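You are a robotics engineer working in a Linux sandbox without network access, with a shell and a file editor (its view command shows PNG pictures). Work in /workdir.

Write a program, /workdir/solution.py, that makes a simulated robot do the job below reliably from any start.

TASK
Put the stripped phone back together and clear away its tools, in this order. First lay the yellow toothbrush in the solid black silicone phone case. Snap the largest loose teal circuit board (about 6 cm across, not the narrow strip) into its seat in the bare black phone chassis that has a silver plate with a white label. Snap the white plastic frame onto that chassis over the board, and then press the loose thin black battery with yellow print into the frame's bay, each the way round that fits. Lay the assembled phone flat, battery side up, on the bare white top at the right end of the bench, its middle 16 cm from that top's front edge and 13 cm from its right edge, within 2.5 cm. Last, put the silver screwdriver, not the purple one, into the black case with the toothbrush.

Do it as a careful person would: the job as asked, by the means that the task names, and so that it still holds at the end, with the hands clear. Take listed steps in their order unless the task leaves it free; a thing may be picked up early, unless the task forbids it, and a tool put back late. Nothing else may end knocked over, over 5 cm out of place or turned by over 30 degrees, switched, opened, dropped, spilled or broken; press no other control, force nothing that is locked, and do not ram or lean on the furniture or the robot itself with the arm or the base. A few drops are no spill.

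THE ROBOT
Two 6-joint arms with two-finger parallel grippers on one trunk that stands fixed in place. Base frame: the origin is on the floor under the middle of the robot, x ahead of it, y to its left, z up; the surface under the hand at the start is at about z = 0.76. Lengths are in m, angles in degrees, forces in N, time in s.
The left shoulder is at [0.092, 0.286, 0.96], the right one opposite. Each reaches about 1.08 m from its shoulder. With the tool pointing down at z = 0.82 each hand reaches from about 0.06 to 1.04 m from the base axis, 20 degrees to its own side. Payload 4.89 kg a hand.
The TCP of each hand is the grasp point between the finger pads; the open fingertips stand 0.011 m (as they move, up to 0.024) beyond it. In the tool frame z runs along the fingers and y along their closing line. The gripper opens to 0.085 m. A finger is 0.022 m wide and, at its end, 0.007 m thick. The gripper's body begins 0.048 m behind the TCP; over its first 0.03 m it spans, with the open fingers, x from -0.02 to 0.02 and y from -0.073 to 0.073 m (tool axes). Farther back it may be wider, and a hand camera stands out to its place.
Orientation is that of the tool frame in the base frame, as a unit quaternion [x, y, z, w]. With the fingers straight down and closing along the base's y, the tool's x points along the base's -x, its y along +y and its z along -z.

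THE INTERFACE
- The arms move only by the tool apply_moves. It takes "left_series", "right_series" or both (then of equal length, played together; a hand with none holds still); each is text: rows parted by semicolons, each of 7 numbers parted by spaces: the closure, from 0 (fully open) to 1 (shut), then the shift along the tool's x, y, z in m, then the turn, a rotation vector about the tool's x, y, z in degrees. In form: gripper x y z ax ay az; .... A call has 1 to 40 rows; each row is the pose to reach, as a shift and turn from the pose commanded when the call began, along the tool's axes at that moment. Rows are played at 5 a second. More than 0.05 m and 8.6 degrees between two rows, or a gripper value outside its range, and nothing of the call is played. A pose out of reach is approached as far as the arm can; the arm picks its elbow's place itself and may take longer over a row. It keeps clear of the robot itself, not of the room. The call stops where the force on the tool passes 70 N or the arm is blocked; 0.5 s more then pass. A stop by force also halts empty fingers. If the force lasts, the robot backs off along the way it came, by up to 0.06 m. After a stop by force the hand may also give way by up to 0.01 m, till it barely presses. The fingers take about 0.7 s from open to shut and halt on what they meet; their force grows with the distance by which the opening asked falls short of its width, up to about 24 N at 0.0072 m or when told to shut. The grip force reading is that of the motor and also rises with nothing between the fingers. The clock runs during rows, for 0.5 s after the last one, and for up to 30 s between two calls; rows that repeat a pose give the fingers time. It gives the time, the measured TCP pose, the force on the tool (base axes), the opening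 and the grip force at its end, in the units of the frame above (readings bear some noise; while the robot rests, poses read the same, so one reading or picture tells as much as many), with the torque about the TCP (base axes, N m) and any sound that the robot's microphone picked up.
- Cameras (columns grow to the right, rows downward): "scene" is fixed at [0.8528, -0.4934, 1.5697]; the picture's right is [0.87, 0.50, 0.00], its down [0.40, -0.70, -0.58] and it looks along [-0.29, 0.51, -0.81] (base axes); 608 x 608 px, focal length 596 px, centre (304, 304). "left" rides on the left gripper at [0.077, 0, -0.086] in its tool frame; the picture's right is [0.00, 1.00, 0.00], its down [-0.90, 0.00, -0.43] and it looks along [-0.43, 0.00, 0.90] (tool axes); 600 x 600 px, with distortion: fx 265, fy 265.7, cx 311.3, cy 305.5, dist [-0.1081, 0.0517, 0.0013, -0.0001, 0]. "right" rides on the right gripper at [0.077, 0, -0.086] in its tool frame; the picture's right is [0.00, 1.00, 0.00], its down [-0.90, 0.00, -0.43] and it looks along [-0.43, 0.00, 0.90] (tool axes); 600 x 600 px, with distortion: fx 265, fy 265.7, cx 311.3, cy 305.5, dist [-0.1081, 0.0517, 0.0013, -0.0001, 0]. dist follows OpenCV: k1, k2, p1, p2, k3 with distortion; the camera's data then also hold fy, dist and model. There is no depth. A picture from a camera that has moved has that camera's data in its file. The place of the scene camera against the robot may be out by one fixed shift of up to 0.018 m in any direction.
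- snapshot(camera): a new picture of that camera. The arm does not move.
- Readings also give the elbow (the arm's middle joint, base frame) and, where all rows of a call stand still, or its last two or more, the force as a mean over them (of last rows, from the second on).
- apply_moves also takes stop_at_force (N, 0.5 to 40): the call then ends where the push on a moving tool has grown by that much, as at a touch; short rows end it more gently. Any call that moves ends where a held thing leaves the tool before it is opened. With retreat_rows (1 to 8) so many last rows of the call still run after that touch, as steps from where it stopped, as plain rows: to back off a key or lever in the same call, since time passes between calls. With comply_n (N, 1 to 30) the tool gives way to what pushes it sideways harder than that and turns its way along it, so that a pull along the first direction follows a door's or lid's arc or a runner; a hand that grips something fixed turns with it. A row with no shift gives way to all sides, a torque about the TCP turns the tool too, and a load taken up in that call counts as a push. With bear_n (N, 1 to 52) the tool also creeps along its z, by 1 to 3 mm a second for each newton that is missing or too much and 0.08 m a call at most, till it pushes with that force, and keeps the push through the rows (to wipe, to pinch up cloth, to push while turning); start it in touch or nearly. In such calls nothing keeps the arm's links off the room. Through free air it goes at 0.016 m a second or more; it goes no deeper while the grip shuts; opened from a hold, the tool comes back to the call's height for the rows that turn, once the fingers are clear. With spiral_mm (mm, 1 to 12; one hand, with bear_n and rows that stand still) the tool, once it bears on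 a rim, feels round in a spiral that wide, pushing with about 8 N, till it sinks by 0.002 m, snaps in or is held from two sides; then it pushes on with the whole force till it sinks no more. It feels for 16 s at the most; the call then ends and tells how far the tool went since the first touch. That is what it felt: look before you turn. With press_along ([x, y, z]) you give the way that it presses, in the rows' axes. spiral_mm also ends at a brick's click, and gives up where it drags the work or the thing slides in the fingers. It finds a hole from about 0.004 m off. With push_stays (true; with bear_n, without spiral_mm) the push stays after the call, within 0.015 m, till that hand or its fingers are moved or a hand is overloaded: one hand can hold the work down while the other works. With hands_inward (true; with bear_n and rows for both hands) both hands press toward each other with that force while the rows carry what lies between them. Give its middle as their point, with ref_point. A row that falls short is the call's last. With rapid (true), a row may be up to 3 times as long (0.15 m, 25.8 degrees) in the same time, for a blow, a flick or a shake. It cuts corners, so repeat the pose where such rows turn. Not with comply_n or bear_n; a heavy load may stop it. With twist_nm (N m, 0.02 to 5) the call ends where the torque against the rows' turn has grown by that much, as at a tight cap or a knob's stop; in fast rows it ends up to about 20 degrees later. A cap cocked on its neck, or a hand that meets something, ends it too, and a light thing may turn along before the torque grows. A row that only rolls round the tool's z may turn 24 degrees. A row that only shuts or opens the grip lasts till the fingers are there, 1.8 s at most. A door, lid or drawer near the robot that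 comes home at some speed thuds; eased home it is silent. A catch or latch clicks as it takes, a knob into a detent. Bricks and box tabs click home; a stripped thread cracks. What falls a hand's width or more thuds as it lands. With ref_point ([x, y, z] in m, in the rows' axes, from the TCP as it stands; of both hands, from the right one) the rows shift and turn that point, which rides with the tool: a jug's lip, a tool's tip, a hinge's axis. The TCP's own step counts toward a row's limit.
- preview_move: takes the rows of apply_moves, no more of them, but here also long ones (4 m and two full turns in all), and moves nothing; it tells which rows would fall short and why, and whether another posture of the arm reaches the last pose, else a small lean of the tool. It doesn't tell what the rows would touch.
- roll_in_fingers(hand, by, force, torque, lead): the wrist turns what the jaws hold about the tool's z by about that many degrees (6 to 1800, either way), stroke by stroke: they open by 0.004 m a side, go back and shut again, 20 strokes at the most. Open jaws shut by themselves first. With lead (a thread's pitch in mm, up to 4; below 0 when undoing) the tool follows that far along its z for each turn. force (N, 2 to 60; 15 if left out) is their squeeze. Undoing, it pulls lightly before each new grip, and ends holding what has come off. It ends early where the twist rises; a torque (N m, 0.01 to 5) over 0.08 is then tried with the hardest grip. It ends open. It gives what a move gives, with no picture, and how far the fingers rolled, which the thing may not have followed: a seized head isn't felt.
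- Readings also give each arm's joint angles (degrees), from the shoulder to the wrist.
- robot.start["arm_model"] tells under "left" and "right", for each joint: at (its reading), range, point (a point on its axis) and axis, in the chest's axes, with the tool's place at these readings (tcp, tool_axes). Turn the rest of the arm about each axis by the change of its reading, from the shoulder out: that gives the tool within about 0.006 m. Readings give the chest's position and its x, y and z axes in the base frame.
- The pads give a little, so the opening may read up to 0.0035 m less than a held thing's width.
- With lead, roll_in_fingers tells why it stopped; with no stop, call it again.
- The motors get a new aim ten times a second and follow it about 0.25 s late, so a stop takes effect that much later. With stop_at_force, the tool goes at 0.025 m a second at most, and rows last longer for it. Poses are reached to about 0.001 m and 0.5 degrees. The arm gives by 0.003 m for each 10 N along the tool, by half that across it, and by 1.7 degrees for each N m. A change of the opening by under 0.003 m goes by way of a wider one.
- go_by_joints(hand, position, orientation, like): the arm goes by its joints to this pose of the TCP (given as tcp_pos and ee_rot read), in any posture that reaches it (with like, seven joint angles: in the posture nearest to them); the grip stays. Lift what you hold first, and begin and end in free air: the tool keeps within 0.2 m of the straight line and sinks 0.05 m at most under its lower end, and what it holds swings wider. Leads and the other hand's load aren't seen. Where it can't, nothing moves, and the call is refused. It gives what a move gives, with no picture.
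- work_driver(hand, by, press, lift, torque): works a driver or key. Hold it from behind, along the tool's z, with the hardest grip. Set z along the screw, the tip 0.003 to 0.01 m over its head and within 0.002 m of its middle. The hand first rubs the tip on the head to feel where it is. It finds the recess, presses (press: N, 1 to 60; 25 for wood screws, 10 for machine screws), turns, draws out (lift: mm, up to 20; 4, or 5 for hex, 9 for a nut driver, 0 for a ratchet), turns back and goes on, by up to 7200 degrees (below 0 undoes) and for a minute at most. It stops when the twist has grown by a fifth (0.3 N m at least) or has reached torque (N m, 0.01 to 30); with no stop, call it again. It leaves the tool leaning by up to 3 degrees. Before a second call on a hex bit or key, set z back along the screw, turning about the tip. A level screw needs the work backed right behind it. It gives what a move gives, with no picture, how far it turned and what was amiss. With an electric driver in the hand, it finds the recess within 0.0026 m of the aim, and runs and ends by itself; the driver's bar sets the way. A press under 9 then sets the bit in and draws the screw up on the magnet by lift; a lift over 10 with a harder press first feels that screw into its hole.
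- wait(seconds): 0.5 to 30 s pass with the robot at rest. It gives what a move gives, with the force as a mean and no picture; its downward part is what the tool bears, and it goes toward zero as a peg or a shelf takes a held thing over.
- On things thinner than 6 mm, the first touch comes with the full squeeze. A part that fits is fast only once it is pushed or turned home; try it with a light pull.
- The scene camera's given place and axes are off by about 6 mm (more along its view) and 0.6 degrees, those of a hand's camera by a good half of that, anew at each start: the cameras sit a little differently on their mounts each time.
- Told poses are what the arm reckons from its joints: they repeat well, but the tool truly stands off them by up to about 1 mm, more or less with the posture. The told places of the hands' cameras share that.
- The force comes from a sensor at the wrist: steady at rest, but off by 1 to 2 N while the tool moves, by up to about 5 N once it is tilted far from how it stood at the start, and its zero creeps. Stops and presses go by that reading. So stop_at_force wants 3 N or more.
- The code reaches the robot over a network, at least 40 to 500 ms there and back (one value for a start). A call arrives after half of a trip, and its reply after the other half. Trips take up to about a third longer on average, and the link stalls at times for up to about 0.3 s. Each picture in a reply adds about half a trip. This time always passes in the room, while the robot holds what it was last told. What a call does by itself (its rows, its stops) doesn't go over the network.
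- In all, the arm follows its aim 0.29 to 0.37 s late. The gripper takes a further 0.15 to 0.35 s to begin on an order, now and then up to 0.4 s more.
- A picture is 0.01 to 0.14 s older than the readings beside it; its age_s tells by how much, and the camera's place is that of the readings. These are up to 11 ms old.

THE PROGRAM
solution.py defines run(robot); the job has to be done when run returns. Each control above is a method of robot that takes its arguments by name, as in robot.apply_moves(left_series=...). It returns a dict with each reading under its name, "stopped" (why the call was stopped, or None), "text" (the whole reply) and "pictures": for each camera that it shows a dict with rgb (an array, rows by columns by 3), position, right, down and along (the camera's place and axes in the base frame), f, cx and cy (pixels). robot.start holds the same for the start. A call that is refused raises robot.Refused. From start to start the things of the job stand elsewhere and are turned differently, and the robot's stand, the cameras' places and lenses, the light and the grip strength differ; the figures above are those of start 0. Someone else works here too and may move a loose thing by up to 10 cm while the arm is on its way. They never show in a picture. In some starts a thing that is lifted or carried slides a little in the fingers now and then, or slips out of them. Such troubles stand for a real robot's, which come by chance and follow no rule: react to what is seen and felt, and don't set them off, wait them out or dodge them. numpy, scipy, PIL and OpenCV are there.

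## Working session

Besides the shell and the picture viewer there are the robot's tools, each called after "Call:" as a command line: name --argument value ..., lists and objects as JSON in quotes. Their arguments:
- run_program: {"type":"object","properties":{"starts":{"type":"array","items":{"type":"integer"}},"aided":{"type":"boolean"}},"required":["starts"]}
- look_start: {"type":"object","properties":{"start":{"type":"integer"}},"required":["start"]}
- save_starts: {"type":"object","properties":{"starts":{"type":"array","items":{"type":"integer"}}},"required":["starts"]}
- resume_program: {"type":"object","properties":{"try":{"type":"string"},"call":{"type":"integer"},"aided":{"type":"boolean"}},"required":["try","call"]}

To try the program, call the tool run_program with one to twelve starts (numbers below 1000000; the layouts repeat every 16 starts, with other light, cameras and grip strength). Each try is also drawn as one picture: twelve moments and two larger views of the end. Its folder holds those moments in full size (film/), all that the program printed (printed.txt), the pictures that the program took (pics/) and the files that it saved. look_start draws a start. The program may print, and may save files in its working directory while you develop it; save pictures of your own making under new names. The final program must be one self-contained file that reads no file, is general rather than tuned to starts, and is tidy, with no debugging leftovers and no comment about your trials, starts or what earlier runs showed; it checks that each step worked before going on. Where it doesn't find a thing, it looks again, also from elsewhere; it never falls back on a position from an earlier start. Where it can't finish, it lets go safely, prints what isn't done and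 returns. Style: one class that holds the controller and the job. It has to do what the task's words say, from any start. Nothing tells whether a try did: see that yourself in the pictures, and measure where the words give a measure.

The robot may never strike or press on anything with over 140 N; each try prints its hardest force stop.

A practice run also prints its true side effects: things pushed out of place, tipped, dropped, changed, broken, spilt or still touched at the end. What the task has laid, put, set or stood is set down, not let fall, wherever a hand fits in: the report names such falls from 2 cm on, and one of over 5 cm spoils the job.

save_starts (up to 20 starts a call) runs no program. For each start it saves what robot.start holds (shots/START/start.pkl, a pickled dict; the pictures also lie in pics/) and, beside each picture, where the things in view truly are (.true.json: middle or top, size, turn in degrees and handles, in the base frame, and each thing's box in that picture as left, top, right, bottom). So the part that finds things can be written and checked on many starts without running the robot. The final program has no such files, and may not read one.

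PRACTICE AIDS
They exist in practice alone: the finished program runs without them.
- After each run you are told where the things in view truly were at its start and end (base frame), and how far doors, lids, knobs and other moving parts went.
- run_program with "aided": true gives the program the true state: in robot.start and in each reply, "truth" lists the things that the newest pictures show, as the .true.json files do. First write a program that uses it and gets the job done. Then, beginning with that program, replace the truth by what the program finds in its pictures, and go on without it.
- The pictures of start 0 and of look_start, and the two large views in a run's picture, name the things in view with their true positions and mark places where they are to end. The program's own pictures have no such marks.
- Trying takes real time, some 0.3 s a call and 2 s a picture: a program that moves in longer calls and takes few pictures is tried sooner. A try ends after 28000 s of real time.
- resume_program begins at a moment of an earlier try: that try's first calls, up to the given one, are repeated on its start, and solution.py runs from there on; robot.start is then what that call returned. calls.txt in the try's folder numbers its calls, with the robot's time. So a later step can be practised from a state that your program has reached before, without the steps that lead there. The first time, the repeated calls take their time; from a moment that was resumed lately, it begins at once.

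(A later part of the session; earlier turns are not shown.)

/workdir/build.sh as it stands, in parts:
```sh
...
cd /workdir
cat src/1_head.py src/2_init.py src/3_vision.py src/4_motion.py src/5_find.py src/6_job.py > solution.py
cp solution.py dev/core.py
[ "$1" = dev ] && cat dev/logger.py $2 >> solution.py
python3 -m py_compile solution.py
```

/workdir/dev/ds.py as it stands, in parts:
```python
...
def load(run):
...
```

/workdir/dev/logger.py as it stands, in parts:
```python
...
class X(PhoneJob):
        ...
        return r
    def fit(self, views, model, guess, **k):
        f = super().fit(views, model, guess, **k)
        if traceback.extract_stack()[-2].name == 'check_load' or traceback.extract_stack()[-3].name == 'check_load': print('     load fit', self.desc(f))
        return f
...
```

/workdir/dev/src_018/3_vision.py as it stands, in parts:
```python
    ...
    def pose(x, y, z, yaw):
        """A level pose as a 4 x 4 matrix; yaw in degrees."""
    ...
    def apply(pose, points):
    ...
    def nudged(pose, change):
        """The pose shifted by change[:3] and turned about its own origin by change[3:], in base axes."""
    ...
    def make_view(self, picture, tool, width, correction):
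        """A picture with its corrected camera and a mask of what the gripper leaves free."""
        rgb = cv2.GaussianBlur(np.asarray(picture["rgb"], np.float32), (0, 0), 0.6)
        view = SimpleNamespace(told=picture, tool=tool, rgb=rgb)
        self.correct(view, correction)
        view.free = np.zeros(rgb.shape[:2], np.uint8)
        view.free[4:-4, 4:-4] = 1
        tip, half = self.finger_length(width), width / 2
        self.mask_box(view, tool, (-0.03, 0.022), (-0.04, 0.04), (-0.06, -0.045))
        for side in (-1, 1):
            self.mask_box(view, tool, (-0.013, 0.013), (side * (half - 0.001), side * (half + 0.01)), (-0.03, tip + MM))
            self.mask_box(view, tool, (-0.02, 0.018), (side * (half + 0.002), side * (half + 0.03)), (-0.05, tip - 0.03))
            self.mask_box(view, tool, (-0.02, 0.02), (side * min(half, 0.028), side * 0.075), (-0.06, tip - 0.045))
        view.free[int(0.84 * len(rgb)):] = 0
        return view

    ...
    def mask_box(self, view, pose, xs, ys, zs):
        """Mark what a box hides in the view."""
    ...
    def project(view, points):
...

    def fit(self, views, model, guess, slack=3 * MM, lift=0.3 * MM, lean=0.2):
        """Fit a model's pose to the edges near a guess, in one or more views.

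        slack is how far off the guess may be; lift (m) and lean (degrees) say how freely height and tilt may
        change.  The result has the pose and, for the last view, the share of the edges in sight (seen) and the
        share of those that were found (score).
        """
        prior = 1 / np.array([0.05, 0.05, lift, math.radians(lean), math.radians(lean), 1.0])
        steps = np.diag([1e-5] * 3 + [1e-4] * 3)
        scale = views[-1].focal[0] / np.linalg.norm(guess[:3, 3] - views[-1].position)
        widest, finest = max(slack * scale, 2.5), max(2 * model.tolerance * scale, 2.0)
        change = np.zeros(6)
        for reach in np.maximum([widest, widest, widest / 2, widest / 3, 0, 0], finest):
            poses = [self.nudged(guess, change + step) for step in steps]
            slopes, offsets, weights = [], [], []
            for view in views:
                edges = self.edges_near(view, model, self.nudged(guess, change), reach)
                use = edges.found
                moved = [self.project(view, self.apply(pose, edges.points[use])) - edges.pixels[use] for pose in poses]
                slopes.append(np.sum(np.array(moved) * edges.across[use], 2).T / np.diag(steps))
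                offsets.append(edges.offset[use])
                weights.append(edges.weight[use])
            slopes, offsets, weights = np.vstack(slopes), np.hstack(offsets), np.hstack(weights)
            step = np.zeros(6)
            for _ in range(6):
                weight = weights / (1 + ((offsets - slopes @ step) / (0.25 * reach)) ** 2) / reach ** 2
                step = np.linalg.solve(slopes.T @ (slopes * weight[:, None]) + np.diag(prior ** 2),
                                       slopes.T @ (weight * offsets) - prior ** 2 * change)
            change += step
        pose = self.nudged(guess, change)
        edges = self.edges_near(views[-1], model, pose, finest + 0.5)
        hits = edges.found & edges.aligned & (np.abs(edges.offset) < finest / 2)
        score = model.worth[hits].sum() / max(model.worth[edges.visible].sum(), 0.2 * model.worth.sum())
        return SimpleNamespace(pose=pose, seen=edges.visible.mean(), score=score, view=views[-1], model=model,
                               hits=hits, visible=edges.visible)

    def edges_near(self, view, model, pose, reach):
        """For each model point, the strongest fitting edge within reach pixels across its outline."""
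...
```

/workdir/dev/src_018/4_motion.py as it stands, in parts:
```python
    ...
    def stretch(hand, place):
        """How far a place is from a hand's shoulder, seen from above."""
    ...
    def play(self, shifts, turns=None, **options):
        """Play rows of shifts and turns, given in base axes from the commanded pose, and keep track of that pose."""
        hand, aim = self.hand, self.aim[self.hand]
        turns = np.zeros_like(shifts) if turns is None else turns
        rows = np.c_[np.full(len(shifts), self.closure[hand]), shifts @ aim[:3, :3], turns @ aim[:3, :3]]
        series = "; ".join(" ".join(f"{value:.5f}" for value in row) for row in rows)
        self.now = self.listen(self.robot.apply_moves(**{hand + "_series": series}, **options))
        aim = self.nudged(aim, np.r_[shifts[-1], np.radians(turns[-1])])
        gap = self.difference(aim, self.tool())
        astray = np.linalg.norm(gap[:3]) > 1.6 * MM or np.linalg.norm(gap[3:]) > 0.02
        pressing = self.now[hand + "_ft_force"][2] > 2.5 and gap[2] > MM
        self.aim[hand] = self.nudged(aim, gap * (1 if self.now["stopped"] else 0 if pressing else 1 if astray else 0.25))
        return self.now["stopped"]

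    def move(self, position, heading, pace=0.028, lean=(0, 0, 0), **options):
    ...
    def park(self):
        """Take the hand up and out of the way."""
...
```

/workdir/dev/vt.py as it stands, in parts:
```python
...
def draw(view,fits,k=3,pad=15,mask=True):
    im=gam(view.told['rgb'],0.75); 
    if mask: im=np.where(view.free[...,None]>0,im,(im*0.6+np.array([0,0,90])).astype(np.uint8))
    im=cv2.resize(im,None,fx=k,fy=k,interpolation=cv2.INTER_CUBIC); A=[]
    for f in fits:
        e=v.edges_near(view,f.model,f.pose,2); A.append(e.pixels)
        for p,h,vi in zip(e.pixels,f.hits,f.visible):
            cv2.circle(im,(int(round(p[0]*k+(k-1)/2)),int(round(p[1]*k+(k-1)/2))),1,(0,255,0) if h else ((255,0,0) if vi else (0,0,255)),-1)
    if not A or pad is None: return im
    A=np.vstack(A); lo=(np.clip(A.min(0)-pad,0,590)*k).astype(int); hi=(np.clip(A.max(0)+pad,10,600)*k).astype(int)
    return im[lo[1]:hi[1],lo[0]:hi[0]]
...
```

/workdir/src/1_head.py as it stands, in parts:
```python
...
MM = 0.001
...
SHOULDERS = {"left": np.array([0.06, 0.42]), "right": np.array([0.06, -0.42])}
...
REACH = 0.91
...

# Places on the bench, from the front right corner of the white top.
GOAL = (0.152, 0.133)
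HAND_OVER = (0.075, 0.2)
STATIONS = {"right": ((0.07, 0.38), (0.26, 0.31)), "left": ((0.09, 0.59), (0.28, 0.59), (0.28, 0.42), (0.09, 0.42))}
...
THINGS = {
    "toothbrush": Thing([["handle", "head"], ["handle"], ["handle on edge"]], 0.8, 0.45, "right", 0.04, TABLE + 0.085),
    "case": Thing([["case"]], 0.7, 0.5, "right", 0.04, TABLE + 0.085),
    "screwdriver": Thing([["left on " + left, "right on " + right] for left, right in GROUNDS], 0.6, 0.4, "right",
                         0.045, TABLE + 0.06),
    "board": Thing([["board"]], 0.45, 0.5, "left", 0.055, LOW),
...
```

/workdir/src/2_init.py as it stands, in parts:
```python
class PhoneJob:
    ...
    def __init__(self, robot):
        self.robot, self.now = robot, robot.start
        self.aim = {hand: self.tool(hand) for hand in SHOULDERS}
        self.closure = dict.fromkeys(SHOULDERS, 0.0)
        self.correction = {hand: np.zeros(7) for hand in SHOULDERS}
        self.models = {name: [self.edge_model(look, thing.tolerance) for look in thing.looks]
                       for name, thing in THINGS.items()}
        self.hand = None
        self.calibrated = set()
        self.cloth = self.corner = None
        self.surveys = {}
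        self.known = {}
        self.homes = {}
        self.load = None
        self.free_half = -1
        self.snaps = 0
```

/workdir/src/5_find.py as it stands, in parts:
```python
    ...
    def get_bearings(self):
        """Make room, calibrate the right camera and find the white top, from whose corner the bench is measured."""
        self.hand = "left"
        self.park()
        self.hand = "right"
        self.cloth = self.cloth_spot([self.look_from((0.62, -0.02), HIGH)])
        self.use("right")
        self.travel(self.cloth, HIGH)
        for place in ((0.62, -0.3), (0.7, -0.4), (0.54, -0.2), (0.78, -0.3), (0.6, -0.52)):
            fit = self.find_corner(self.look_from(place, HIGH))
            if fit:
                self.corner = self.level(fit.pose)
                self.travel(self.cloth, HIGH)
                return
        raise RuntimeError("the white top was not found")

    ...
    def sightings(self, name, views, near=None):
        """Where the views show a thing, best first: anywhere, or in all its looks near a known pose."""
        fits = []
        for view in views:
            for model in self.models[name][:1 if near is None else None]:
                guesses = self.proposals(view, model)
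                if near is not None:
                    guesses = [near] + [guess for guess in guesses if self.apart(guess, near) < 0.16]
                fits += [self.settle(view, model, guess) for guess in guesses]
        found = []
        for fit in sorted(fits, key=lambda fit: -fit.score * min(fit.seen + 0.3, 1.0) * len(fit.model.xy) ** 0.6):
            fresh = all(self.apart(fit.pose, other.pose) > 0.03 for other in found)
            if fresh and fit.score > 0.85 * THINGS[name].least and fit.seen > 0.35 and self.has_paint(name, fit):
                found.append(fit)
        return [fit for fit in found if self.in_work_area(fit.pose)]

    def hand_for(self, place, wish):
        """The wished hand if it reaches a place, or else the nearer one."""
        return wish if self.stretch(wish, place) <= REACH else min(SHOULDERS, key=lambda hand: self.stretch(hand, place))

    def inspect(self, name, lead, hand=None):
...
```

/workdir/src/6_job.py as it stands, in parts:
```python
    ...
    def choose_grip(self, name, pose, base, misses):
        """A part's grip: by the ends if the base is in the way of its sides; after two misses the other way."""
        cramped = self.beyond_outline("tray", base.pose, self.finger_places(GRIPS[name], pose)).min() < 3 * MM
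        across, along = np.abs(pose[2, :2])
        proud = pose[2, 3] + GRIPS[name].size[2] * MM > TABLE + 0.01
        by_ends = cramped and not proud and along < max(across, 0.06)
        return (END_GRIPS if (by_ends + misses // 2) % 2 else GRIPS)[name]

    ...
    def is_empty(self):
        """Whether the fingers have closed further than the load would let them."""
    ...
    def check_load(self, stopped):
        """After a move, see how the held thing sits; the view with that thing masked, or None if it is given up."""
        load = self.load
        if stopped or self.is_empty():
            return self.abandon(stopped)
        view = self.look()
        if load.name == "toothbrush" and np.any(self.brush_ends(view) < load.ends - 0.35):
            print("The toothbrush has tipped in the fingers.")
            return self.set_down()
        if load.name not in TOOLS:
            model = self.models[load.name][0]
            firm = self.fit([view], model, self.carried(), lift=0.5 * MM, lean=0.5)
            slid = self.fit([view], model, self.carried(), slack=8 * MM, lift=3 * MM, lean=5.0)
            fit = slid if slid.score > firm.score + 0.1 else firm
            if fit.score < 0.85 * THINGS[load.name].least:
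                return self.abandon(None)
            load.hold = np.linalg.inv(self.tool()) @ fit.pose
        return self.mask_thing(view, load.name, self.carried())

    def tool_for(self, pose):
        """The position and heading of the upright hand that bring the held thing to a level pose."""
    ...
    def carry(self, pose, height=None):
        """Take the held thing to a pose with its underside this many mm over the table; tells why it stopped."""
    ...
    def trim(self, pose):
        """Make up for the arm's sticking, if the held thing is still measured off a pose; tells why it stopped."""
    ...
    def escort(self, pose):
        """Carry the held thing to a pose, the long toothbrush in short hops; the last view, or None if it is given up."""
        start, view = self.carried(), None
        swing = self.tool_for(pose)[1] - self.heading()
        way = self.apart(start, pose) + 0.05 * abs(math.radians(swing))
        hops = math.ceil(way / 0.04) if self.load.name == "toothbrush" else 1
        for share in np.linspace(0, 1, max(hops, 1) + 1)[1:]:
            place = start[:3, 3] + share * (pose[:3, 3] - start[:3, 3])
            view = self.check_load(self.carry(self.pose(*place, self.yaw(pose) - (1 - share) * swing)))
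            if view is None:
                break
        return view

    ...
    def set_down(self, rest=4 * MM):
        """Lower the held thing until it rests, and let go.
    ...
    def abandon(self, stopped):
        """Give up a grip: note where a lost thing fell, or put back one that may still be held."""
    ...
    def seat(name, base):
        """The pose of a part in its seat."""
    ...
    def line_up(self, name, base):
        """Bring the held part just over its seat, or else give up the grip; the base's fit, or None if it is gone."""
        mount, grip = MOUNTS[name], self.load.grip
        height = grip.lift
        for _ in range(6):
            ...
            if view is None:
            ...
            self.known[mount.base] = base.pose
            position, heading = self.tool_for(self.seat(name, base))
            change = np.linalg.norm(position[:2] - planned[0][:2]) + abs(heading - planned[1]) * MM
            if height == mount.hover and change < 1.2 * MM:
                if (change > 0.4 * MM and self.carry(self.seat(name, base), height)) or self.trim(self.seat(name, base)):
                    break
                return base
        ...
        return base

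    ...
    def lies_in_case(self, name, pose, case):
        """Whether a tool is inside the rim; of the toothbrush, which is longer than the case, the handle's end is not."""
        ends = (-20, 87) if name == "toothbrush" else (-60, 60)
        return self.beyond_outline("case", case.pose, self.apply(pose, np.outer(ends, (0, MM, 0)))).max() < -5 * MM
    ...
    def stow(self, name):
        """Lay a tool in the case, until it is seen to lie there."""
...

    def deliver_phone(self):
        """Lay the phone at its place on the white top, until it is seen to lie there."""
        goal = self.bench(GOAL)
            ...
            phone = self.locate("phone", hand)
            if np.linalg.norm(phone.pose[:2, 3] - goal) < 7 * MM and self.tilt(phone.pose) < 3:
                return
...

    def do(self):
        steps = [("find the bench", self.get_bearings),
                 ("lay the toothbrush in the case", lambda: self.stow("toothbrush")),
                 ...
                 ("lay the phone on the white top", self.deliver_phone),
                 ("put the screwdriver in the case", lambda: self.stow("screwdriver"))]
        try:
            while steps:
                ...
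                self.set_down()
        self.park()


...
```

```bash
cd /workdir && cat > dev/moved.py <<'EOF'
import pickle,glob,sys,numpy as np
for f in sorted(sum([glob.glob(a+'/log.pkl') for a in sys.argv[1:]],[])):
    try: L=pickle.load(open(f,'rb'))
    except Exception as e: print(f,e); continue
    last={}; held=set(); out=[]
    for i,d in enumerate(L):
        if d.get('load'): held.add(d['load'][0])
        for t in d.get('truth') or []:
            if 'centre' not in t: continue
            n=t['name']; c=np.array(t['centre'])
            key={'toothbrush':'toothbrush','silver screwdriver':'screwdriver','silver screwdriver swivel cap':'screwdriver','main circuit board':'board','white phone frame':'frame','side power key':'frame','phone battery':'battery'}.get(n,'phone' if n in('phone chassis','home key flex') else None)
            if n in last and np.linalg.norm(c-last[n][1])>0.012 and key not in held and 'phone' not in held: out.append(f'{n} P{last[n][0]}->{i} {last[n][1]} -> {c}')
            last[n]=(i,c)
    print(f.split('/')[1],len(L),'; '.join(out)[:400])
EOF
python3 dev/moved.py 'runs/0[01]*' 2>&1 | awk 'NF>2' | tail -30; ls runs | wc -l
```

```text
012_start11 52 home key flex P2->2 [0.834 0.099 0.76 ] -> [0.836 0.113 0.761]; home key flex P2->3 [0.836 0.113 0.761] -> [0.834 0.099 0.76 ]; home key flex P3->3 [0.834 0.099 0.76 ] -> [0.836 0.113 0.761]; home key flex P3->4 [0.836 0.113 0.761] -> [0.834 0.099 0.76 ]; home key flex P4->4 [0.834 0.099 0.76 ] -> [0.836 0.113 0.761]; home key flex P4->6 [0.836 0.113 0.761] -> [0.834 0.099 0.76 ]; home key flex P6
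012_start12 54 home key flex P2->2 [0.934 0.099 0.76 ] -> [0.936 0.113 0.761]; home key flex P2->3 [0.936 0.113 0.761] -> [0.934 0.099 0.76 ]; home key flex P3->3 [0.934 0.099 0.76 ] -> [0.936 0.113 0.761]; home key flex P3->4 [0.936 0.113 0.761] -> [0.934 0.099 0.76 ]; home key flex P4->4 [0.934 0.099 0.76 ] -> [0.936 0.113 0.761]; home key flex P4->6 [0.936 0.113 0.761] -> [0.934 0.099 0.76 ]; home key flex P6
012_start5 55 home key flex P3->6 [0.884 0.099 0.76 ] -> [0.886 0.113 0.761]; silver screwdriver P10->11 [ 0.747 -0.044  0.765] -> [ 0.82  -0.087  0.765]; small charging plug P10->11 [ 0.727 -0.084  0.763] -> [ 0.781 -0.112  0.763]; black silicone case P10->11 [ 0.807 -0.086  0.768] -> [ 0.854 -0.126  0.767]; silver screwdriver swivel cap P10->11 [ 0.797 -0.013  0.766] -> [ 0.873 -0.061  0.766]; silver screwdri
012_start6 58 home key flex P2->2 [0.934 0.149 0.76 ] -> [0.936 0.163 0.761]; home key flex P2->3 [0.936 0.163 0.761] -> [0.934 0.149 0.76 ]; home key flex P4->4 [0.934 0.149 0.76 ] -> [0.936 0.163 0.761]; home key flex P4->6 [0.936 0.163 0.761] -> [0.934 0.149 0.76 ]; home key flex P6->6 [0.934 0.149 0.76 ] -> [0.936 0.163 0.761]; home key flex P6->10 [0.936 0.163 0.761] -> [0.934 0.149 0.76 ]; home key flex P
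012_start7 55 home key flex P15->15 [0.934 0.149 0.76 ] -> [0.936 0.163 0.761]; home key flex P15->16 [0.936 0.163 0.761] -> [0.934 0.149 0.76 ]; home key flex P16->16 [0.934 0.149 0.76 ] -> [0.936 0.163 0.761]; home key flex P16->17 [0.936 0.163 0.761] -> [0.934 0.149 0.76 ]; home key flex P17->18 [0.934 0.149 0.76 ] -> [0.936 0.163 0.761]; sensor flex strip P19->19 [0.975 0.273 0.762] -> [0.983 0.258 0.762]; 
012_start8 61 home key flex P15->15 [0.934 0.099 0.76 ] -> [0.936 0.113 0.761]; home key flex P15->16 [0.936 0.113 0.761] -> [0.934 0.099 0.76 ]; home key flex P17->18 [0.934 0.099 0.76 ] -> [0.936 0.113 0.761]; sensor flex strip P19->19 [0.975 0.223 0.762] -> [0.983 0.208 0.762]; sensor flex strip P19->19 [0.983 0.208 0.762] -> [0.991 0.194 0.762]; sensor flex strip P19->19 [0.991 0.194 0.762] -> [1.    0.182 
012_start9 52 home key flex P2->2 [0.934 0.099 0.76 ] -> [0.936 0.113 0.761]; home key flex P2->3 [0.936 0.113 0.761] -> [0.934 0.099 0.76 ]; home key flex P4->4 [0.934 0.099 0.76 ] -> [0.936 0.113 0.761]; home key flex P4->6 [0.936 0.113 0.761] -> [0.934 0.099 0.76 ]; home key flex P6->6 [0.934 0.099 0.76 ] -> [0.936 0.113 0.761]; home key flex P6->9 [0.936 0.113 0.761] -> [0.934 0.099 0.76 ]; home key flex P9
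014_start1 50 home key flex P3->3 [0.834 0.099 0.76 ] -> [0.836 0.113 0.761]; home key flex P3->9 [0.836 0.113 0.761] -> [0.834 0.099 0.76 ]; home key flex P9->9 [0.834 0.099 0.76 ] -> [0.836 0.113 0.761]; black flex cable P10->10 [0.894 0.107 0.785] -> [0.912 0.097 0.785]; black flex cable P10->10 [0.912 0.097 0.785] -> [0.928 0.087 0.785]; home key flex P9->10 [0.836 0.113 0.761] -> [0.834 0.099 0.76 ]; home 
014_start10 63 home key flex P2->2 [0.934 0.049 0.76 ] -> [0.936 0.063 0.761]; home key flex P2->3 [0.936 0.063 0.761] -> [0.934 0.049 0.76 ]; home key flex P6->6 [0.934 0.049 0.76 ] -> [0.936 0.063 0.761]; home key flex P6->12 [0.936 0.063 0.761] -> [0.934 0.049 0.76 ]; home key flex P12->12 [0.934 0.049 0.76 ] -> [0.936 0.063 0.761]; home key flex P12->13 [0.936 0.063 0.761] -> [0.934 0.049 0.76 ]; home key fl
014_start12 59 home key flex P2->2 [0.934 0.099 0.76 ] -> [0.936 0.113 0.761]; home key flex P2->3 [0.936 0.113 0.761] -> [0.934 0.099 0.76 ]; home key flex P3->3 [0.934 0.099 0.76 ] -> [0.936 0.113 0.761]; home key flex P3->4 [0.936 0.113 0.761] -> [0.934 0.099 0.76 ]; home key flex P6->6 [0.934 0.099 0.76 ] -> [0.936 0.113 0.761]; home key flex P6->9 [0.936 0.113 0.761] -> [0.934 0.099 0.76 ]; home key flex P9
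014_start13 61 home key flex P2->2 [0.834 0.149 0.76 ] -> [0.836 0.163 0.761]; home key flex P2->3 [0.836 0.163 0.761] -> [0.834 0.149 0.76 ]; home key flex P3->3 [0.834 0.149 0.76 ] -> [0.836 0.163 0.761]; home key flex P3->4 [0.836 0.163 0.761] -> [0.834 0.149 0.76 ]; home key flex P4->4 [0.834 0.149 0.76 ] -> [0.836 0.163 0.761]; home key flex P4->6 [0.836 0.163 0.761] -> [0.834 0.149 0.76 ]; home key flex P6
014_start14 68 home key flex P28->28 [0.884 0.099 0.76 ] -> [0.886 0.113 0.761]; sensor flex strip P30->30 [0.925 0.224 0.762] -> [0.933 0.208 0.762]; sensor flex strip P30->30 [0.933 0.208 0.762] -> [0.941 0.194 0.762]; sensor flex strip P30->30 [0.941 0.194 0.762] -> [0.95  0.183 0.762]; home key flex P30->30 [0.886 0.113 0.761] -> [0.884 0.099 0.76 ]; black flex cable P30->30 [0.944 0.107 0.785] -> [0.962 0.0
014_start5 68 home key flex P24->24 [0.884 0.099 0.76 ] -> [0.886 0.113 0.761]; sensor flex strip P26->26 [0.925 0.223 0.762] -> [0.933 0.208 0.762]; sensor flex strip P26->26 [0.933 0.208 0.762] -> [0.941 0.194 0.762]; sensor flex strip P26->26 [0.941 0.194 0.762] -> [0.95  0.182 0.762]; home key flex P26->26 [0.886 0.113 0.761] -> [0.884 0.099 0.76 ]; black flex cable P26->26 [0.944 0.107 0.785] -> [0.962 0.0
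015_start0 80 sensor flex strip P11->11 [0.875 0.274 0.762] -> [0.883 0.258 0.762]; sensor flex strip P11->11 [0.883 0.258 0.762] -> [0.891 0.244 0.762]; sensor flex strip P11->11 [0.891 0.244 0.762] -> [0.9   0.232 0.762]; home key flex P11->11 [0.836 0.163 0.761] -> [0.834 0.149 0.76 ]; black flex cable P11->11 [0.894 0.157 0.785] -> [0.912 0.147 0.785]; home key flex P12->12 [0.834 0.149 0.76 ] -> [0.836 0.1
015_start1 77 home key flex P3->3 [0.834 0.099 0.76 ] -> [0.836 0.113 0.761]; sensor flex strip P11->11 [0.875 0.224 0.762] -> [0.883 0.208 0.762]; sensor flex strip P11->11 [0.883 0.208 0.762] -> [0.891 0.194 0.762]; sensor flex strip P11->11 [0.891 0.194 0.762] -> [0.9   0.182 0.762]; home key flex P11->11 [0.836 0.113 0.761] -> [0.834 0.099 0.76 ]; black flex cable P11->11 [0.894 0.107 0.785] -> [0.912 0.097
015_start3 81 sensor flex strip P11->11 [0.975 0.223 0.762] -> [0.983 0.208 0.762]; sensor flex strip P11->11 [0.983 0.208 0.762] -> [0.991 0.194 0.762]; sensor flex strip P11->11 [0.991 0.194 0.762] -> [1.    0.182 0.762]; home key flex P11->11 [0.936 0.113 0.761] -> [0.934 0.099 0.76 ]; black flex cable P11->11 [0.994 0.107 0.785] -> [1.012 0.097 0.785]; home key flex P12->12 [0.934 0.099 0.76 ] -> [0.936 0.1
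015_start5 75 sensor flex strip P11->11 [0.925 0.223 0.762] -> [0.933 0.208 0.762]; sensor flex strip P11->11 [0.933 0.208 0.762] -> [0.941 0.194 0.762]; sensor flex strip P11->11 [0.941 0.194 0.762] -> [0.95  0.182 0.762]; home key flex P8->11 [0.884 0.099 0.76 ] -> [0.886 0.113 0.761]; home key flex P11->11 [0.886 0.113 0.761] -> [0.884 0.099 0.76 ]; black flex cable P11->11 [0.944 0.107 0.785] -> [0.962 0.09
015_start6 76 home key flex P2->2 [0.934 0.149 0.76 ] -> [0.936 0.163 0.761]; home key flex P2->3 [0.936 0.163 0.761] -> [0.934 0.149 0.76 ]; home key flex P4->4 [0.934 0.149 0.76 ] -> [0.936 0.163 0.761]; home key flex P4->7 [0.936 0.163 0.761] -> [0.934 0.149 0.76 ]; home key flex P7->7 [0.934 0.149 0.76 ] -> [0.936 0.163 0.761]; home key flex P7->8 [0.936 0.163 0.761] -> [0.934 0.149 0.76 ]; home key flex P9
015_start8 78 sensor flex strip P11->11 [0.975 0.223 0.762] -> [0.983 0.208 0.762]; sensor flex strip P11->11 [0.983 0.208 0.762] -> [0.991 0.194 0.762]; sensor flex strip P11->11 [0.991 0.194 0.762] -> [1.    0.182 0.762]; home key flex P11->11 [0.936 0.113 0.761] -> [0.934 0.099 0.76 ]; home key flex P12->12 [0.934 0.099 0.76 ] -> [0.936 0.113 0.761]; black flex cable P12->12 [0.994 0.107 0.785] -> [1.012 0.0
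016_start0 38 sensor flex strip P11->11 [0.875 0.274 0.762] -> [0.883 0.258 0.762]; sensor flex strip P11->11 [0.883 0.258 0.762] -> [0.891 0.244 0.762]; sensor flex strip P11->11 [0.891 0.244 0.762] -> [0.9   0.232 0.762]; home key flex P11->11 [0.836 0.163 0.761] -> [0.834 0.149 0.76 ]; black flex cable P11->11 [0.894 0.157 0.785] -> [0.912 0.147 0.785]; home key flex P12->12 [0.834 0.149 0.76 ] -> [0.836 0.1
016_start2 67 sensor flex strip P11->11 [0.925 0.223 0.762] -> [0.933 0.208 0.762]; sensor flex strip P11->11 [0.933 0.208 0.762] -> [0.941 0.194 0.762]; sensor flex strip P11->11 [0.941 0.194 0.762] -> [0.95  0.182 0.762]; home key flex P8->11 [0.884 0.099 0.76 ] -> [0.886 0.113 0.761]; home key flex P11->11 [0.886 0.113 0.761] -> [0.884 0.099 0.76 ]; black flex cable P11->11 [0.944 0.107 0.785] -> [0.962 0.09
016_start4 63 sensor flex strip P11->11 [0.925 0.223 0.762] -> [0.933 0.208 0.762]; sensor flex strip P11->11 [0.933 0.208 0.762] -> [0.941 0.194 0.762]; sensor flex strip P11->11 [0.941 0.194 0.762] -> [0.95  0.182 0.762]; home key flex P11->11 [0.886 0.113 0.761] -> [0.884 0.099 0.76 ]; black flex cable P11->11 [0.944 0.107 0.785] -> [0.962 0.097 0.785]; home key flex P12->12 [0.884 0.099 0.76 ] -> [0.886 0.1
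016_start7 69 sensor flex strip P11->11 [0.975 0.273 0.762] -> [0.983 0.258 0.762]; sensor flex strip P11->11 [0.983 0.258 0.762] -> [0.991 0.244 0.762]; sensor flex strip P11->11 [0.991 0.244 0.762] -> [1.    0.232 0.762]; home key flex P8->11 [0.934 0.149 0.76 ] -> [0.936 0.163 0.761]; home key flex P11->11 [0.936 0.163 0.761] -> [0.934 0.149 0.76 ]; black flex cable P11->11 [0.994 0.157 0.785] -> [1.012 0.14
016_start9 38 home key flex P2->2 [0.934 0.099 0.76 ] -> [0.936 0.113 0.761]; home key flex P2->3 [0.936 0.113 0.761] -> [0.934 0.099 0.76 ]; home key flex P4->4 [0.934 0.099 0.76 ] -> [0.936 0.113 0.761]; home key flex P4->7 [0.936 0.113 0.761] -> [0.934 0.099 0.76 ]; home key flex P7->7 [0.934 0.099 0.76 ] -> [0.936 0.113 0.761]; home key flex P7->8 [0.936 0.113 0.761] -> [0.934 0.099 0.76 ]; home key flex P9
017_start0 34 home key flex P14->17 [0.836 0.163 0.761] -> [0.834 0.149 0.76 ]; home key flex P17->18 [0.834 0.149 0.76 ] -> [0.836 0.163 0.761]; sensor flex strip P24->24 [0.875 0.274 0.762] -> [0.883 0.258 0.762]; sensor flex strip P24->25 [0.883 0.258 0.762] -> [0.875 0.274 0.762]; sensor flex strip P25->25 [0.875 0.274 0.762] -> [0.883 0.258 0.762]; sensor flex strip P25->25 [0.883 0.258 0.762] -> [0.891 0.
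017_start11 32 home key flex P2->2 [0.834 0.099 0.76 ] -> [0.836 0.113 0.761]; home key flex P2->3 [0.836 0.113 0.761] -> [0.834 0.099 0.76 ]; home key flex P3->3 [0.834 0.099 0.76 ] -> [0.836 0.113 0.761]; home key flex P3->4 [0.836 0.113 0.761] -> [0.834 0.099 0.76 ]; home key flex P4->4 [0.834 0.099 0.76 ] -> [0.836 0.113 0.761]; home key flex P4->6 [0.836 0.113 0.761] -> [0.834 0.099 0.76 ]; home key flex P6
017_start15 41 black silicone case P17->18 [ 0.803 -0.135  0.767] -> [ 0.802 -0.135  0.805]; black silicone case P18->19 [ 0.802 -0.135  0.805] -> [ 0.801 -0.136  0.767]; black flex cable P24->24 [0.944 0.057 0.785] -> [0.962 0.047 0.785]; black flex cable P24->24 [0.962 0.047 0.785] -> [0.978 0.037 0.785]; home key flex P29->29 [0.884 0.049 0.76 ] -> [0.886 0.063 0.761]; home key flex P29->30 [0.886 0.063 0.761
017_start3 98 home key flex P18->19 [0.934 0.099 0.76 ] -> [0.936 0.113 0.761]; sensor flex strip P20->20 [0.975 0.223 0.762] -> [0.983 0.208 0.762]; sensor flex strip P20->20 [0.983 0.208 0.762] -> [0.991 0.194 0.762]; sensor flex strip P20->20 [0.991 0.194 0.762] -> [1.    0.182 0.762]; home key flex P20->20 [0.936 0.113 0.761] -> [0.934 0.099 0.76 ]; black flex cable P20->20 [0.994 0.107 0.785] -> [1.012 0.0
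017_start4 45 small charging plug P15->16 [ 0.735 -0.091  0.763] -> [ 0.735 -0.088  0.803]; black silicone case P15->16 [ 0.806 -0.092  0.767] -> [ 0.805 -0.093  0.802]; small charging plug P16->17 [ 0.735 -0.088  0.803] -> [ 0.748 -0.091  0.804]; black silicone case P16->17 [ 0.805 -0.093  0.802] -> [ 0.819 -0.091  0.801]; black silicone case P17->18 [ 0.819 -0.091  0.801] -> [ 0.818 -0.092  0.767]; small char
017_start9 44 home key flex P2->2 [0.934 0.099 0.76 ] -> [0.936 0.113 0.761]; home key flex P2->3 [0.936 0.113 0.761] -> [0.934 0.099 0.76 ]; home key flex P4->4 [0.934 0.099 0.76 ] -> [0.936 0.113 0.761]; home key flex P4->6 [0.936 0.113 0.761] -> [0.934 0.099 0.76 ]; home key flex P6->6 [0.934 0.099 0.76 ] -> [0.936 0.113 0.761]; home key flex P6->9 [0.936 0.113 0.761] -> [0.934 0.099 0.76 ]; home key flex P9
60
```

```bash
cd /workdir && sed -i "s/if 'centre' not in t: continue/if 'centre' not in t or 'flex' in t['name'] or 'cable' in t['name'] or 'lead' in t['name'] or sum(u['name']==t['name'] and 'centre' in u for u in d['truth'])>1: continue/" dev/moved.py && python3 dev/moved.py 'runs/0[01]*' 2>&1 | awk 'NF>2' | cut -c1-230 | tail -14; grep -A14 -m1 "PICK toothbrush" runs/012_start5/dev.txt | cut -c1-170
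```

```text
007_start0 8 phone battery P2->3 [0.789 0.29  0.763] -> [0.742 0.161 0.775]
008_start5 24 tiny phone screw P16->23 [0.832 0.064 0.761] -> [0.76  0.201 0.761]
009_start1 36 silver screwdriver P10->11 [ 0.697 -0.044  0.765] -> [ 0.759 -0.086  0.765]; small charging plug P10->11 [ 0.677 -0.084  0.763] -> [ 0.717 -0.109  0.763]; black silicone case P10->11 [ 0.757 -0.086  0.768] -> [ 0.793
012_start12 54 spare microphone P10->12 [ 0.974 -0.033  0.761] -> [ 0.956 -0.017  0.761]
012_start5 55 silver screwdriver P10->11 [ 0.747 -0.044  0.765] -> [ 0.82  -0.087  0.765]; small charging plug P10->11 [ 0.727 -0.084  0.763] -> [ 0.781 -0.112  0.763]; black silicone case P10->11 [ 0.807 -0.086  0.768] -> [ 0.854
014_start1 50 phone chassis P48->49 [0.739 0.132 0.763] -> [0.736 0.12  0.763]
015_start0 80 tiny phone screw P20->40 [0.706 0.259 0.761] -> [0.782 0.114 0.761]; tiny phone screw P40->52 [0.782 0.114 0.761] -> [0.703 0.251 0.761]
015_start1 77 tiny phone screw P6->15 [0.781 0.07  0.761] -> [0.71  0.201 0.761]; tiny phone screw P33->35 [0.71  0.205 0.761] -> [0.781 0.07  0.761]; tiny phone screw P42->44 [0.781 0.07  0.761] -> [0.71  0.201 0.761]
015_start5 75 tiny phone screw P22->25 [0.756 0.209 0.761] -> [0.832 0.064 0.761]; tiny phone screw P26->28 [0.831 0.07  0.761] -> [0.76  0.201 0.761]
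016_start0 38 tiny phone screw P19->28 [0.782 0.114 0.761] -> [0.706 0.259 0.761]
016_start4 63 tiny phone screw P23->33 [0.832 0.064 0.761] -> [0.76  0.205 0.761]; tiny phone screw P34->57 [0.756 0.209 0.761] -> [0.831 0.07  0.761]
016_start7 69 tiny phone screw P36->49 [0.806 0.255 0.761] -> [0.881 0.12  0.761]
017_start15 41 black silicone case P17->18 [ 0.803 -0.135  0.767] -> [ 0.802 -0.135  0.805]; black silicone case P18->19 [ 0.802 -0.135  0.805] -> [ 0.801 -0.136  0.767]
017_start4 45 small charging plug P15->16 [ 0.735 -0.091  0.763] -> [ 0.735 -0.088  0.803]; black silicone case P15->16 [ 0.806 -0.092  0.767] -> [ 0.805 -0.093  0.802]; small charging plug P16->17 [ 0.735 -0.088  0.803] -> [ 0.74
```

```bash
cd /workdir && cat > dev/moved2.py <<'EOF'
import pickle,glob,sys,json,numpy as np,re
KEYS = ('toothbrush', 'silver screwdriver', 'black silicone case', 'phone chassis', 'main circuit board', 'white phone frame', 'phone battery')
for f in sorted(glob.glob('runs/01[1-7]*/log.pkl')):
    s=re.search(r'start(\d+)',f).group(1); S={}
    for j in glob.glob(f'shots/{s}/pics/*.true.json'):
        J=json.load(open(j)); J=J if isinstance(J,list) else [x for x in J.values() if isinstance(x,list)][0]
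        for t in J:
            if 'centre' in t: S[t['name']]=np.array(t['centre'])
    L=pickle.load(open(f,'rb')); first={}
    for i,d in enumerate(L):
        for t in d.get('truth') or []:
            if 'centre' in t and t['name'] in KEYS: first.setdefault(t['name'],(i,np.array(t['centre'])))
    out=[f'{k} {S[k]}->{c} P{i}' for k,(i,c) in first.items() if k in S and np.linalg.norm(S[k]-c)>0.004]
    print(f.split('/')[1],sum(k in S for k in KEYS),*out,end=' | ')
EOF
python3 dev/moved2.py
```

```text
011_start0 5 | 011_start2 6 | 011_start3 6 | 011_start6 6 | 012_start10 5 | 012_start11 4 | 012_start12 5 | 012_start5 5 | 012_start6 6 | 012_start7 6 | 012_start8 5 | 012_start9 6 | 013_start5 5 | 014_start1 6 | 014_start10 5 | 014_start12 5 | 014_start13 5 | 014_start14 6 | 014_start5 5 | 015_start0 5 | 015_start1 6 | 015_start3 6 | 015_start5 5 | 015_start6 6 | 015_start8 5 | 016_start0 5 | 016_start2 6 | 016_start4 6 | 016_start7 6 | 016_start9 6 | 017_start0 5 | 017_start11 4 | 017_start15 4 | 017_start3 6 | 017_start4 6 | 017_start9 6 | 
```

```bash
cd /workdir && python3 - <<'EOF'
def edit(p, *pairs):
    s=open(p).read()
    for a,b in pairs:
        assert s.count(a)==1,(p,a,s.count(a))
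        s=s.replace(a,b)
    open(p,'w').write(s)
edit('src/1_head.py',
('''# Places on the bench, from the front right corner of the white top.
GOAL = (0.152, 0.133)
''','''# Places on the bench, measured from the white top's front and right edges: for the phone (asked for within 0.025
# of (0.16, 0.13)), for passing a thing to the other hand, and for each hand's look around.
GOAL = (0.152, 0.133)
'''))
edit('src/2_init.py',('self.hand = None','self.hand = "left"'))
edit('src/3_vision.py',
('''        return SimpleNamespace(pose=pose, seen=edges.visible.mean(), score=score, view=views[-1], model=model,
                               hits=hits, visible=edges.visible)
''','''        return SimpleNamespace(pose=pose, seen=edges.visible.mean(), score=score, view=view, model=model)
'''),
('''    def fit(self, views, model, guess, slack=3 * MM, lift=0.3 * MM, lean=0.2):
        """Fit a model's pose to the edges near a guess, in one or more views.

        slack is how far off the guess may be; lift (m) and lean (degrees) say how freely height and tilt may
        change.  The result has the pose and, for the last view, the share of the edges in sight (seen) and the
        share of those that were found (score).
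        """
''','''    def fit(self, view, model, guess, slack=3 * MM, lift=0.3 * MM, lean=0.2):
        """Fit a model's pose to the edges near a guess.

        slack is how far off the guess may be; lift (m) and lean (degrees) say how freely height and tilt may
        change.  The result has the pose, the share of the edges in sight (seen) and the share of those that were
        found (score).
        """
'''),
('''        scale = views[-1].focal[0] / np.linalg.norm(guess[:3, 3] - views[-1].position)
''','''        scale = view.focal[0] / np.linalg.norm(guess[:3, 3] - view.position)
'''),
('''            poses = [self.nudged(guess, change + step) for step in steps]
            slopes, offsets, weights = [], [], []
            for view in views:
                edges = self.edges_near(view, model, self.nudged(guess, change), reach)
                use = edges.found
                moved = [self.project(view, self.apply(pose, edges.points[use])) - edges.pixels[use] for pose in poses]
                slopes.append(np.sum(np.array(moved) * edges.across[use], 2).T / np.diag(steps))
                offsets.append(edges.offset[use])
                weights.append(edges.weight[use])
            slopes, offsets, weights = np.vstack(slopes), np.hstack(offsets), np.hstack(weights)
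            step = np.zeros(6)
            for _ in range(6):
                weight = weights / (1''','''            edges = self.edges_near(view, model, self.nudged(guess, change), reach)
            use = edges.found
            poses = [self.nudged(guess, change + step) for step in steps]
            moved = [self.project(view, self.apply(pose, edges.points[use])) - edges.pixels[use] for pose in poses]
            slopes = np.sum(np.array(moved) * edges.across[use], 2).T / np.diag(steps)
            offsets, step = edges.offset[use], np.zeros(6)
            for _ in range(6):
                weight = edges.weight[use] / (1'''),
('edges = self.edges_near(views[-1], model, pose, finest + 0.5)','edges = self.edges_near(view, model, pose, finest + 0.5)'),
('''        for side in (-1, 1):
            self.mask_box(view, tool, (-0.013, 0.013), (side * (half - 0.001), side * (half + 0.01)), (-0.03, tip + MM))
            self.mask_box(view, tool, (-0.02, 0.018), (side * (half + 0.002), side * (half + 0.03)), (-0.05, tip - 0.03))
            self.mask_box(view, tool, (-0.02, 0.02), (side * min(half, 0.028), side * 0.075), (-0.06, tip - 0.045))
''','''        for xs, ys, zs in (((-0.013, 0.013), (half - 0.001, half + 0.01), (-0.03, tip + MM)),
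                           ((-0.02, 0.018), (half + 0.002, half + 0.03), (-0.05, tip - 0.03)),
                           ((-0.02, 0.02), (min(half, 0.028), 0.075), (-0.06, tip - 0.045))):
            self.mask_box(view, tool, xs, ys, zs)
            self.mask_box(view, tool, xs, np.negative(ys), zs)
'''),
('view = SimpleNamespace(told=picture, tool=tool, rgb=rgb)','view = SimpleNamespace(told=picture, rgb=rgb)'),
)
edit('src/4_motion.py',
('''        self.aim[hand] = self.nudged(aim, gap * (1 if self.now["stopped"] else 0 if pressing else 1 if astray else 0.25))
        return self.now["stopped"]
''','''        if self.now["stopped"] or not pressing:
            aim = self.nudged(aim, gap if self.now["stopped"] or astray else gap / 4)
        self.aim[hand] = aim
        return self.now["stopped"]
'''))
s=open('src/5_find.py').read().replace('self.fit([view],','self.fit(view,'); open('src/5_find.py','w').write(s)
s=open('src/6_job.py').read().replace('self.fit([view],','self.fit(view,'); open('src/6_job.py','w').write(s)
edit('src/5_find.py',
('''        self.hand = "left"
        self.park()
''','''        self.park()
'''),
('''        return wish if self.stretch(wish, place) <= REACH else min(SHOULDERS, key=lambda hand: self.stretch(hand, place))
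''','''        nearer = min(SHOULDERS, key=lambda hand: self.stretch(hand, place))
        return wish if self.stretch(wish, place) <= REACH else nearer
'''),
('''        """Where the views show a thing, best first: anywhere, or in all its looks near a known pose."""
''','''        """Where the views show a thing, best and most complete first: anywhere, or in all its looks near a pose."""
'''))
edit('src/6_job.py',
('''        """A part's grip: by the ends if the base is in the way of its sides; after two misses the other way."""
''','''        """A part's grip: by the ends if the base is in the way of its sides, unless the part stands proud of it.

        After every two misses the other grip is taken.
        """
'''),
('''        if stopped or self.is_empty():
            return self.abandon(stopped)
''','''        if stopped or self.is_empty():
            self.abandon(stopped)
            return None
'''),
('''            return self.set_down()
''','''            self.set_down()
            return None
'''),
('''                return self.abandon(None)
''','''                self.abandon(None)
                return None
'''),
('''        """Carry the held thing to a pose, the long toothbrush in short hops; the last view, or None if it is given up."""
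''','''        """Carry the held thing to a pose, the long toothbrush in hops; the last view, or None if it is given up."""
'''),
('''        again = self.fit(view, fit.model, fit.pose)
        if again.score > THINGS[name].least:
            return again
        return next((other for other in self.sightings(name, [view], fit.pose) if other.score > THINGS[name].least), None)
''','''        again, least = self.fit(view, fit.model, fit.pose), THINGS[name].least
        if again.score > least:
            return again
        return next((other for other in self.sightings(name, [view], fit.pose) if other.score > least), None)
'''),
('''            position, heading = self.tool_for(self.seat(name, base))
            change = np.linalg.norm(position[:2] - planned[0][:2]) + abs(heading - planned[1]) * MM
            if height == mount.hover and change < 1.2 * MM:
                if (change > 0.4 * MM and self.carry(self.seat(name, base), height)) or self.trim(self.seat(name, base)):
''','''            seat = self.seat(name, base)
            position, heading = self.tool_for(seat)
            change = np.linalg.norm(position[:2] - planned[0][:2]) + abs(heading - planned[1]) * MM
            if height == mount.hover and change < 1.2 * MM:
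                if (change > 0.4 * MM and self.carry(seat, height)) or self.trim(seat):
'''),
('''        """Whether a tool is inside the rim; of the toothbrush, which is longer than the case, the handle's end is not."""
''','''        """Whether a tool is inside the rim; the toothbrush is longer than the case, so its handle may stick out."""
'''),
('''    def deliver_phone(self):
''','''    def deliver_phone(self, tolerance=7 * MM):
'''),
('- goal) < 7 * MM and','- goal) < tolerance and'),
('''    def do(self):
''','''    def look_over(self):
        """Look again at what was laid down earlier, and set right what has not stayed in place."""
        self.stow("toothbrush")
        self.deliver_phone(tolerance=14 * MM)

    def do(self):
        """Work through the steps; if one cannot be finished, let go safely and tell what is left."""
'''),
('''lambda: self.stow("screwdriver"))]
''','''lambda: self.stow("screwdriver")),
                 ("see that all has stayed in place", self.look_over)]
'''))
# dev helpers
edit('dev/logger.py',('def fit(self, views, model, guess, **k):\n        f = super().fit(views, model, guess, **k)','def fit(self, view, model, guess, **k):\n        f = super().fit(view, model, guess, **k)'))
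edit('dev/vt.py',('for p,h,vi in zip(e.pixels,f.hits,f.visible):','for p,h,vi in zip(e.pixels,e.found&e.aligned&(np.abs(e.offset)<1.2),e.visible):'))
EOF
./build.sh && awk 'length>120{print FILENAME": "FNR": "length}' src/*; grep -n "fit(\[" src/* dev/ds.py dev/rolled.py; grep -n "view.tool\|\.tool\b[^(]" src/*; sed -n '/def stow/,/def deliver_phone/p' src/6_job.py
```

```text
    def stow(self, name):
        """Lay a tool in the case, until it is seen to lie there."""
        slid = False
        for _ in range(8):
            case = self.locate("case")
            hand = self.hand
            tool = self.locate(name, hand)
            if self.lies_in_case(name, tool.pose, case):
                self.free_half = -math.copysign(1, self.apply(np.linalg.inv(case.pose), tool.pose[:3, 3])[0])
                return
            grasp = self.tool_grip(name, tool.pose, case)
            if not grasp and not slid:
                self.slide_case(case, tool.pose)
                slid = True
                continue
            if not self.pick(name, *(grasp or (self.level(tool.pose, TABLE + RIM[2]), GRIPS[name]))):
                continue
            if self.hand != hand:
                self.hand_over()
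                continue
            for _ in range(3):
                planned = self.place_in_case(name, case)
                view = self.escort(planned)
                case = view and self.follow("case", case, view)
                if not case or self.apart(planned, self.place_in_case(name, case)) < 0.01:
                    break
            if not self.load:
                continue
            if not case or self.carry(self.place_in_case(name, case)):
                self.abandon(self.now["stopped"])
            else:
                self.set_down(rest=0.017)
        raise RuntimeError(f"the {name} is not in the case")

    def deliver_phone(self, tolerance=7 * MM):
```

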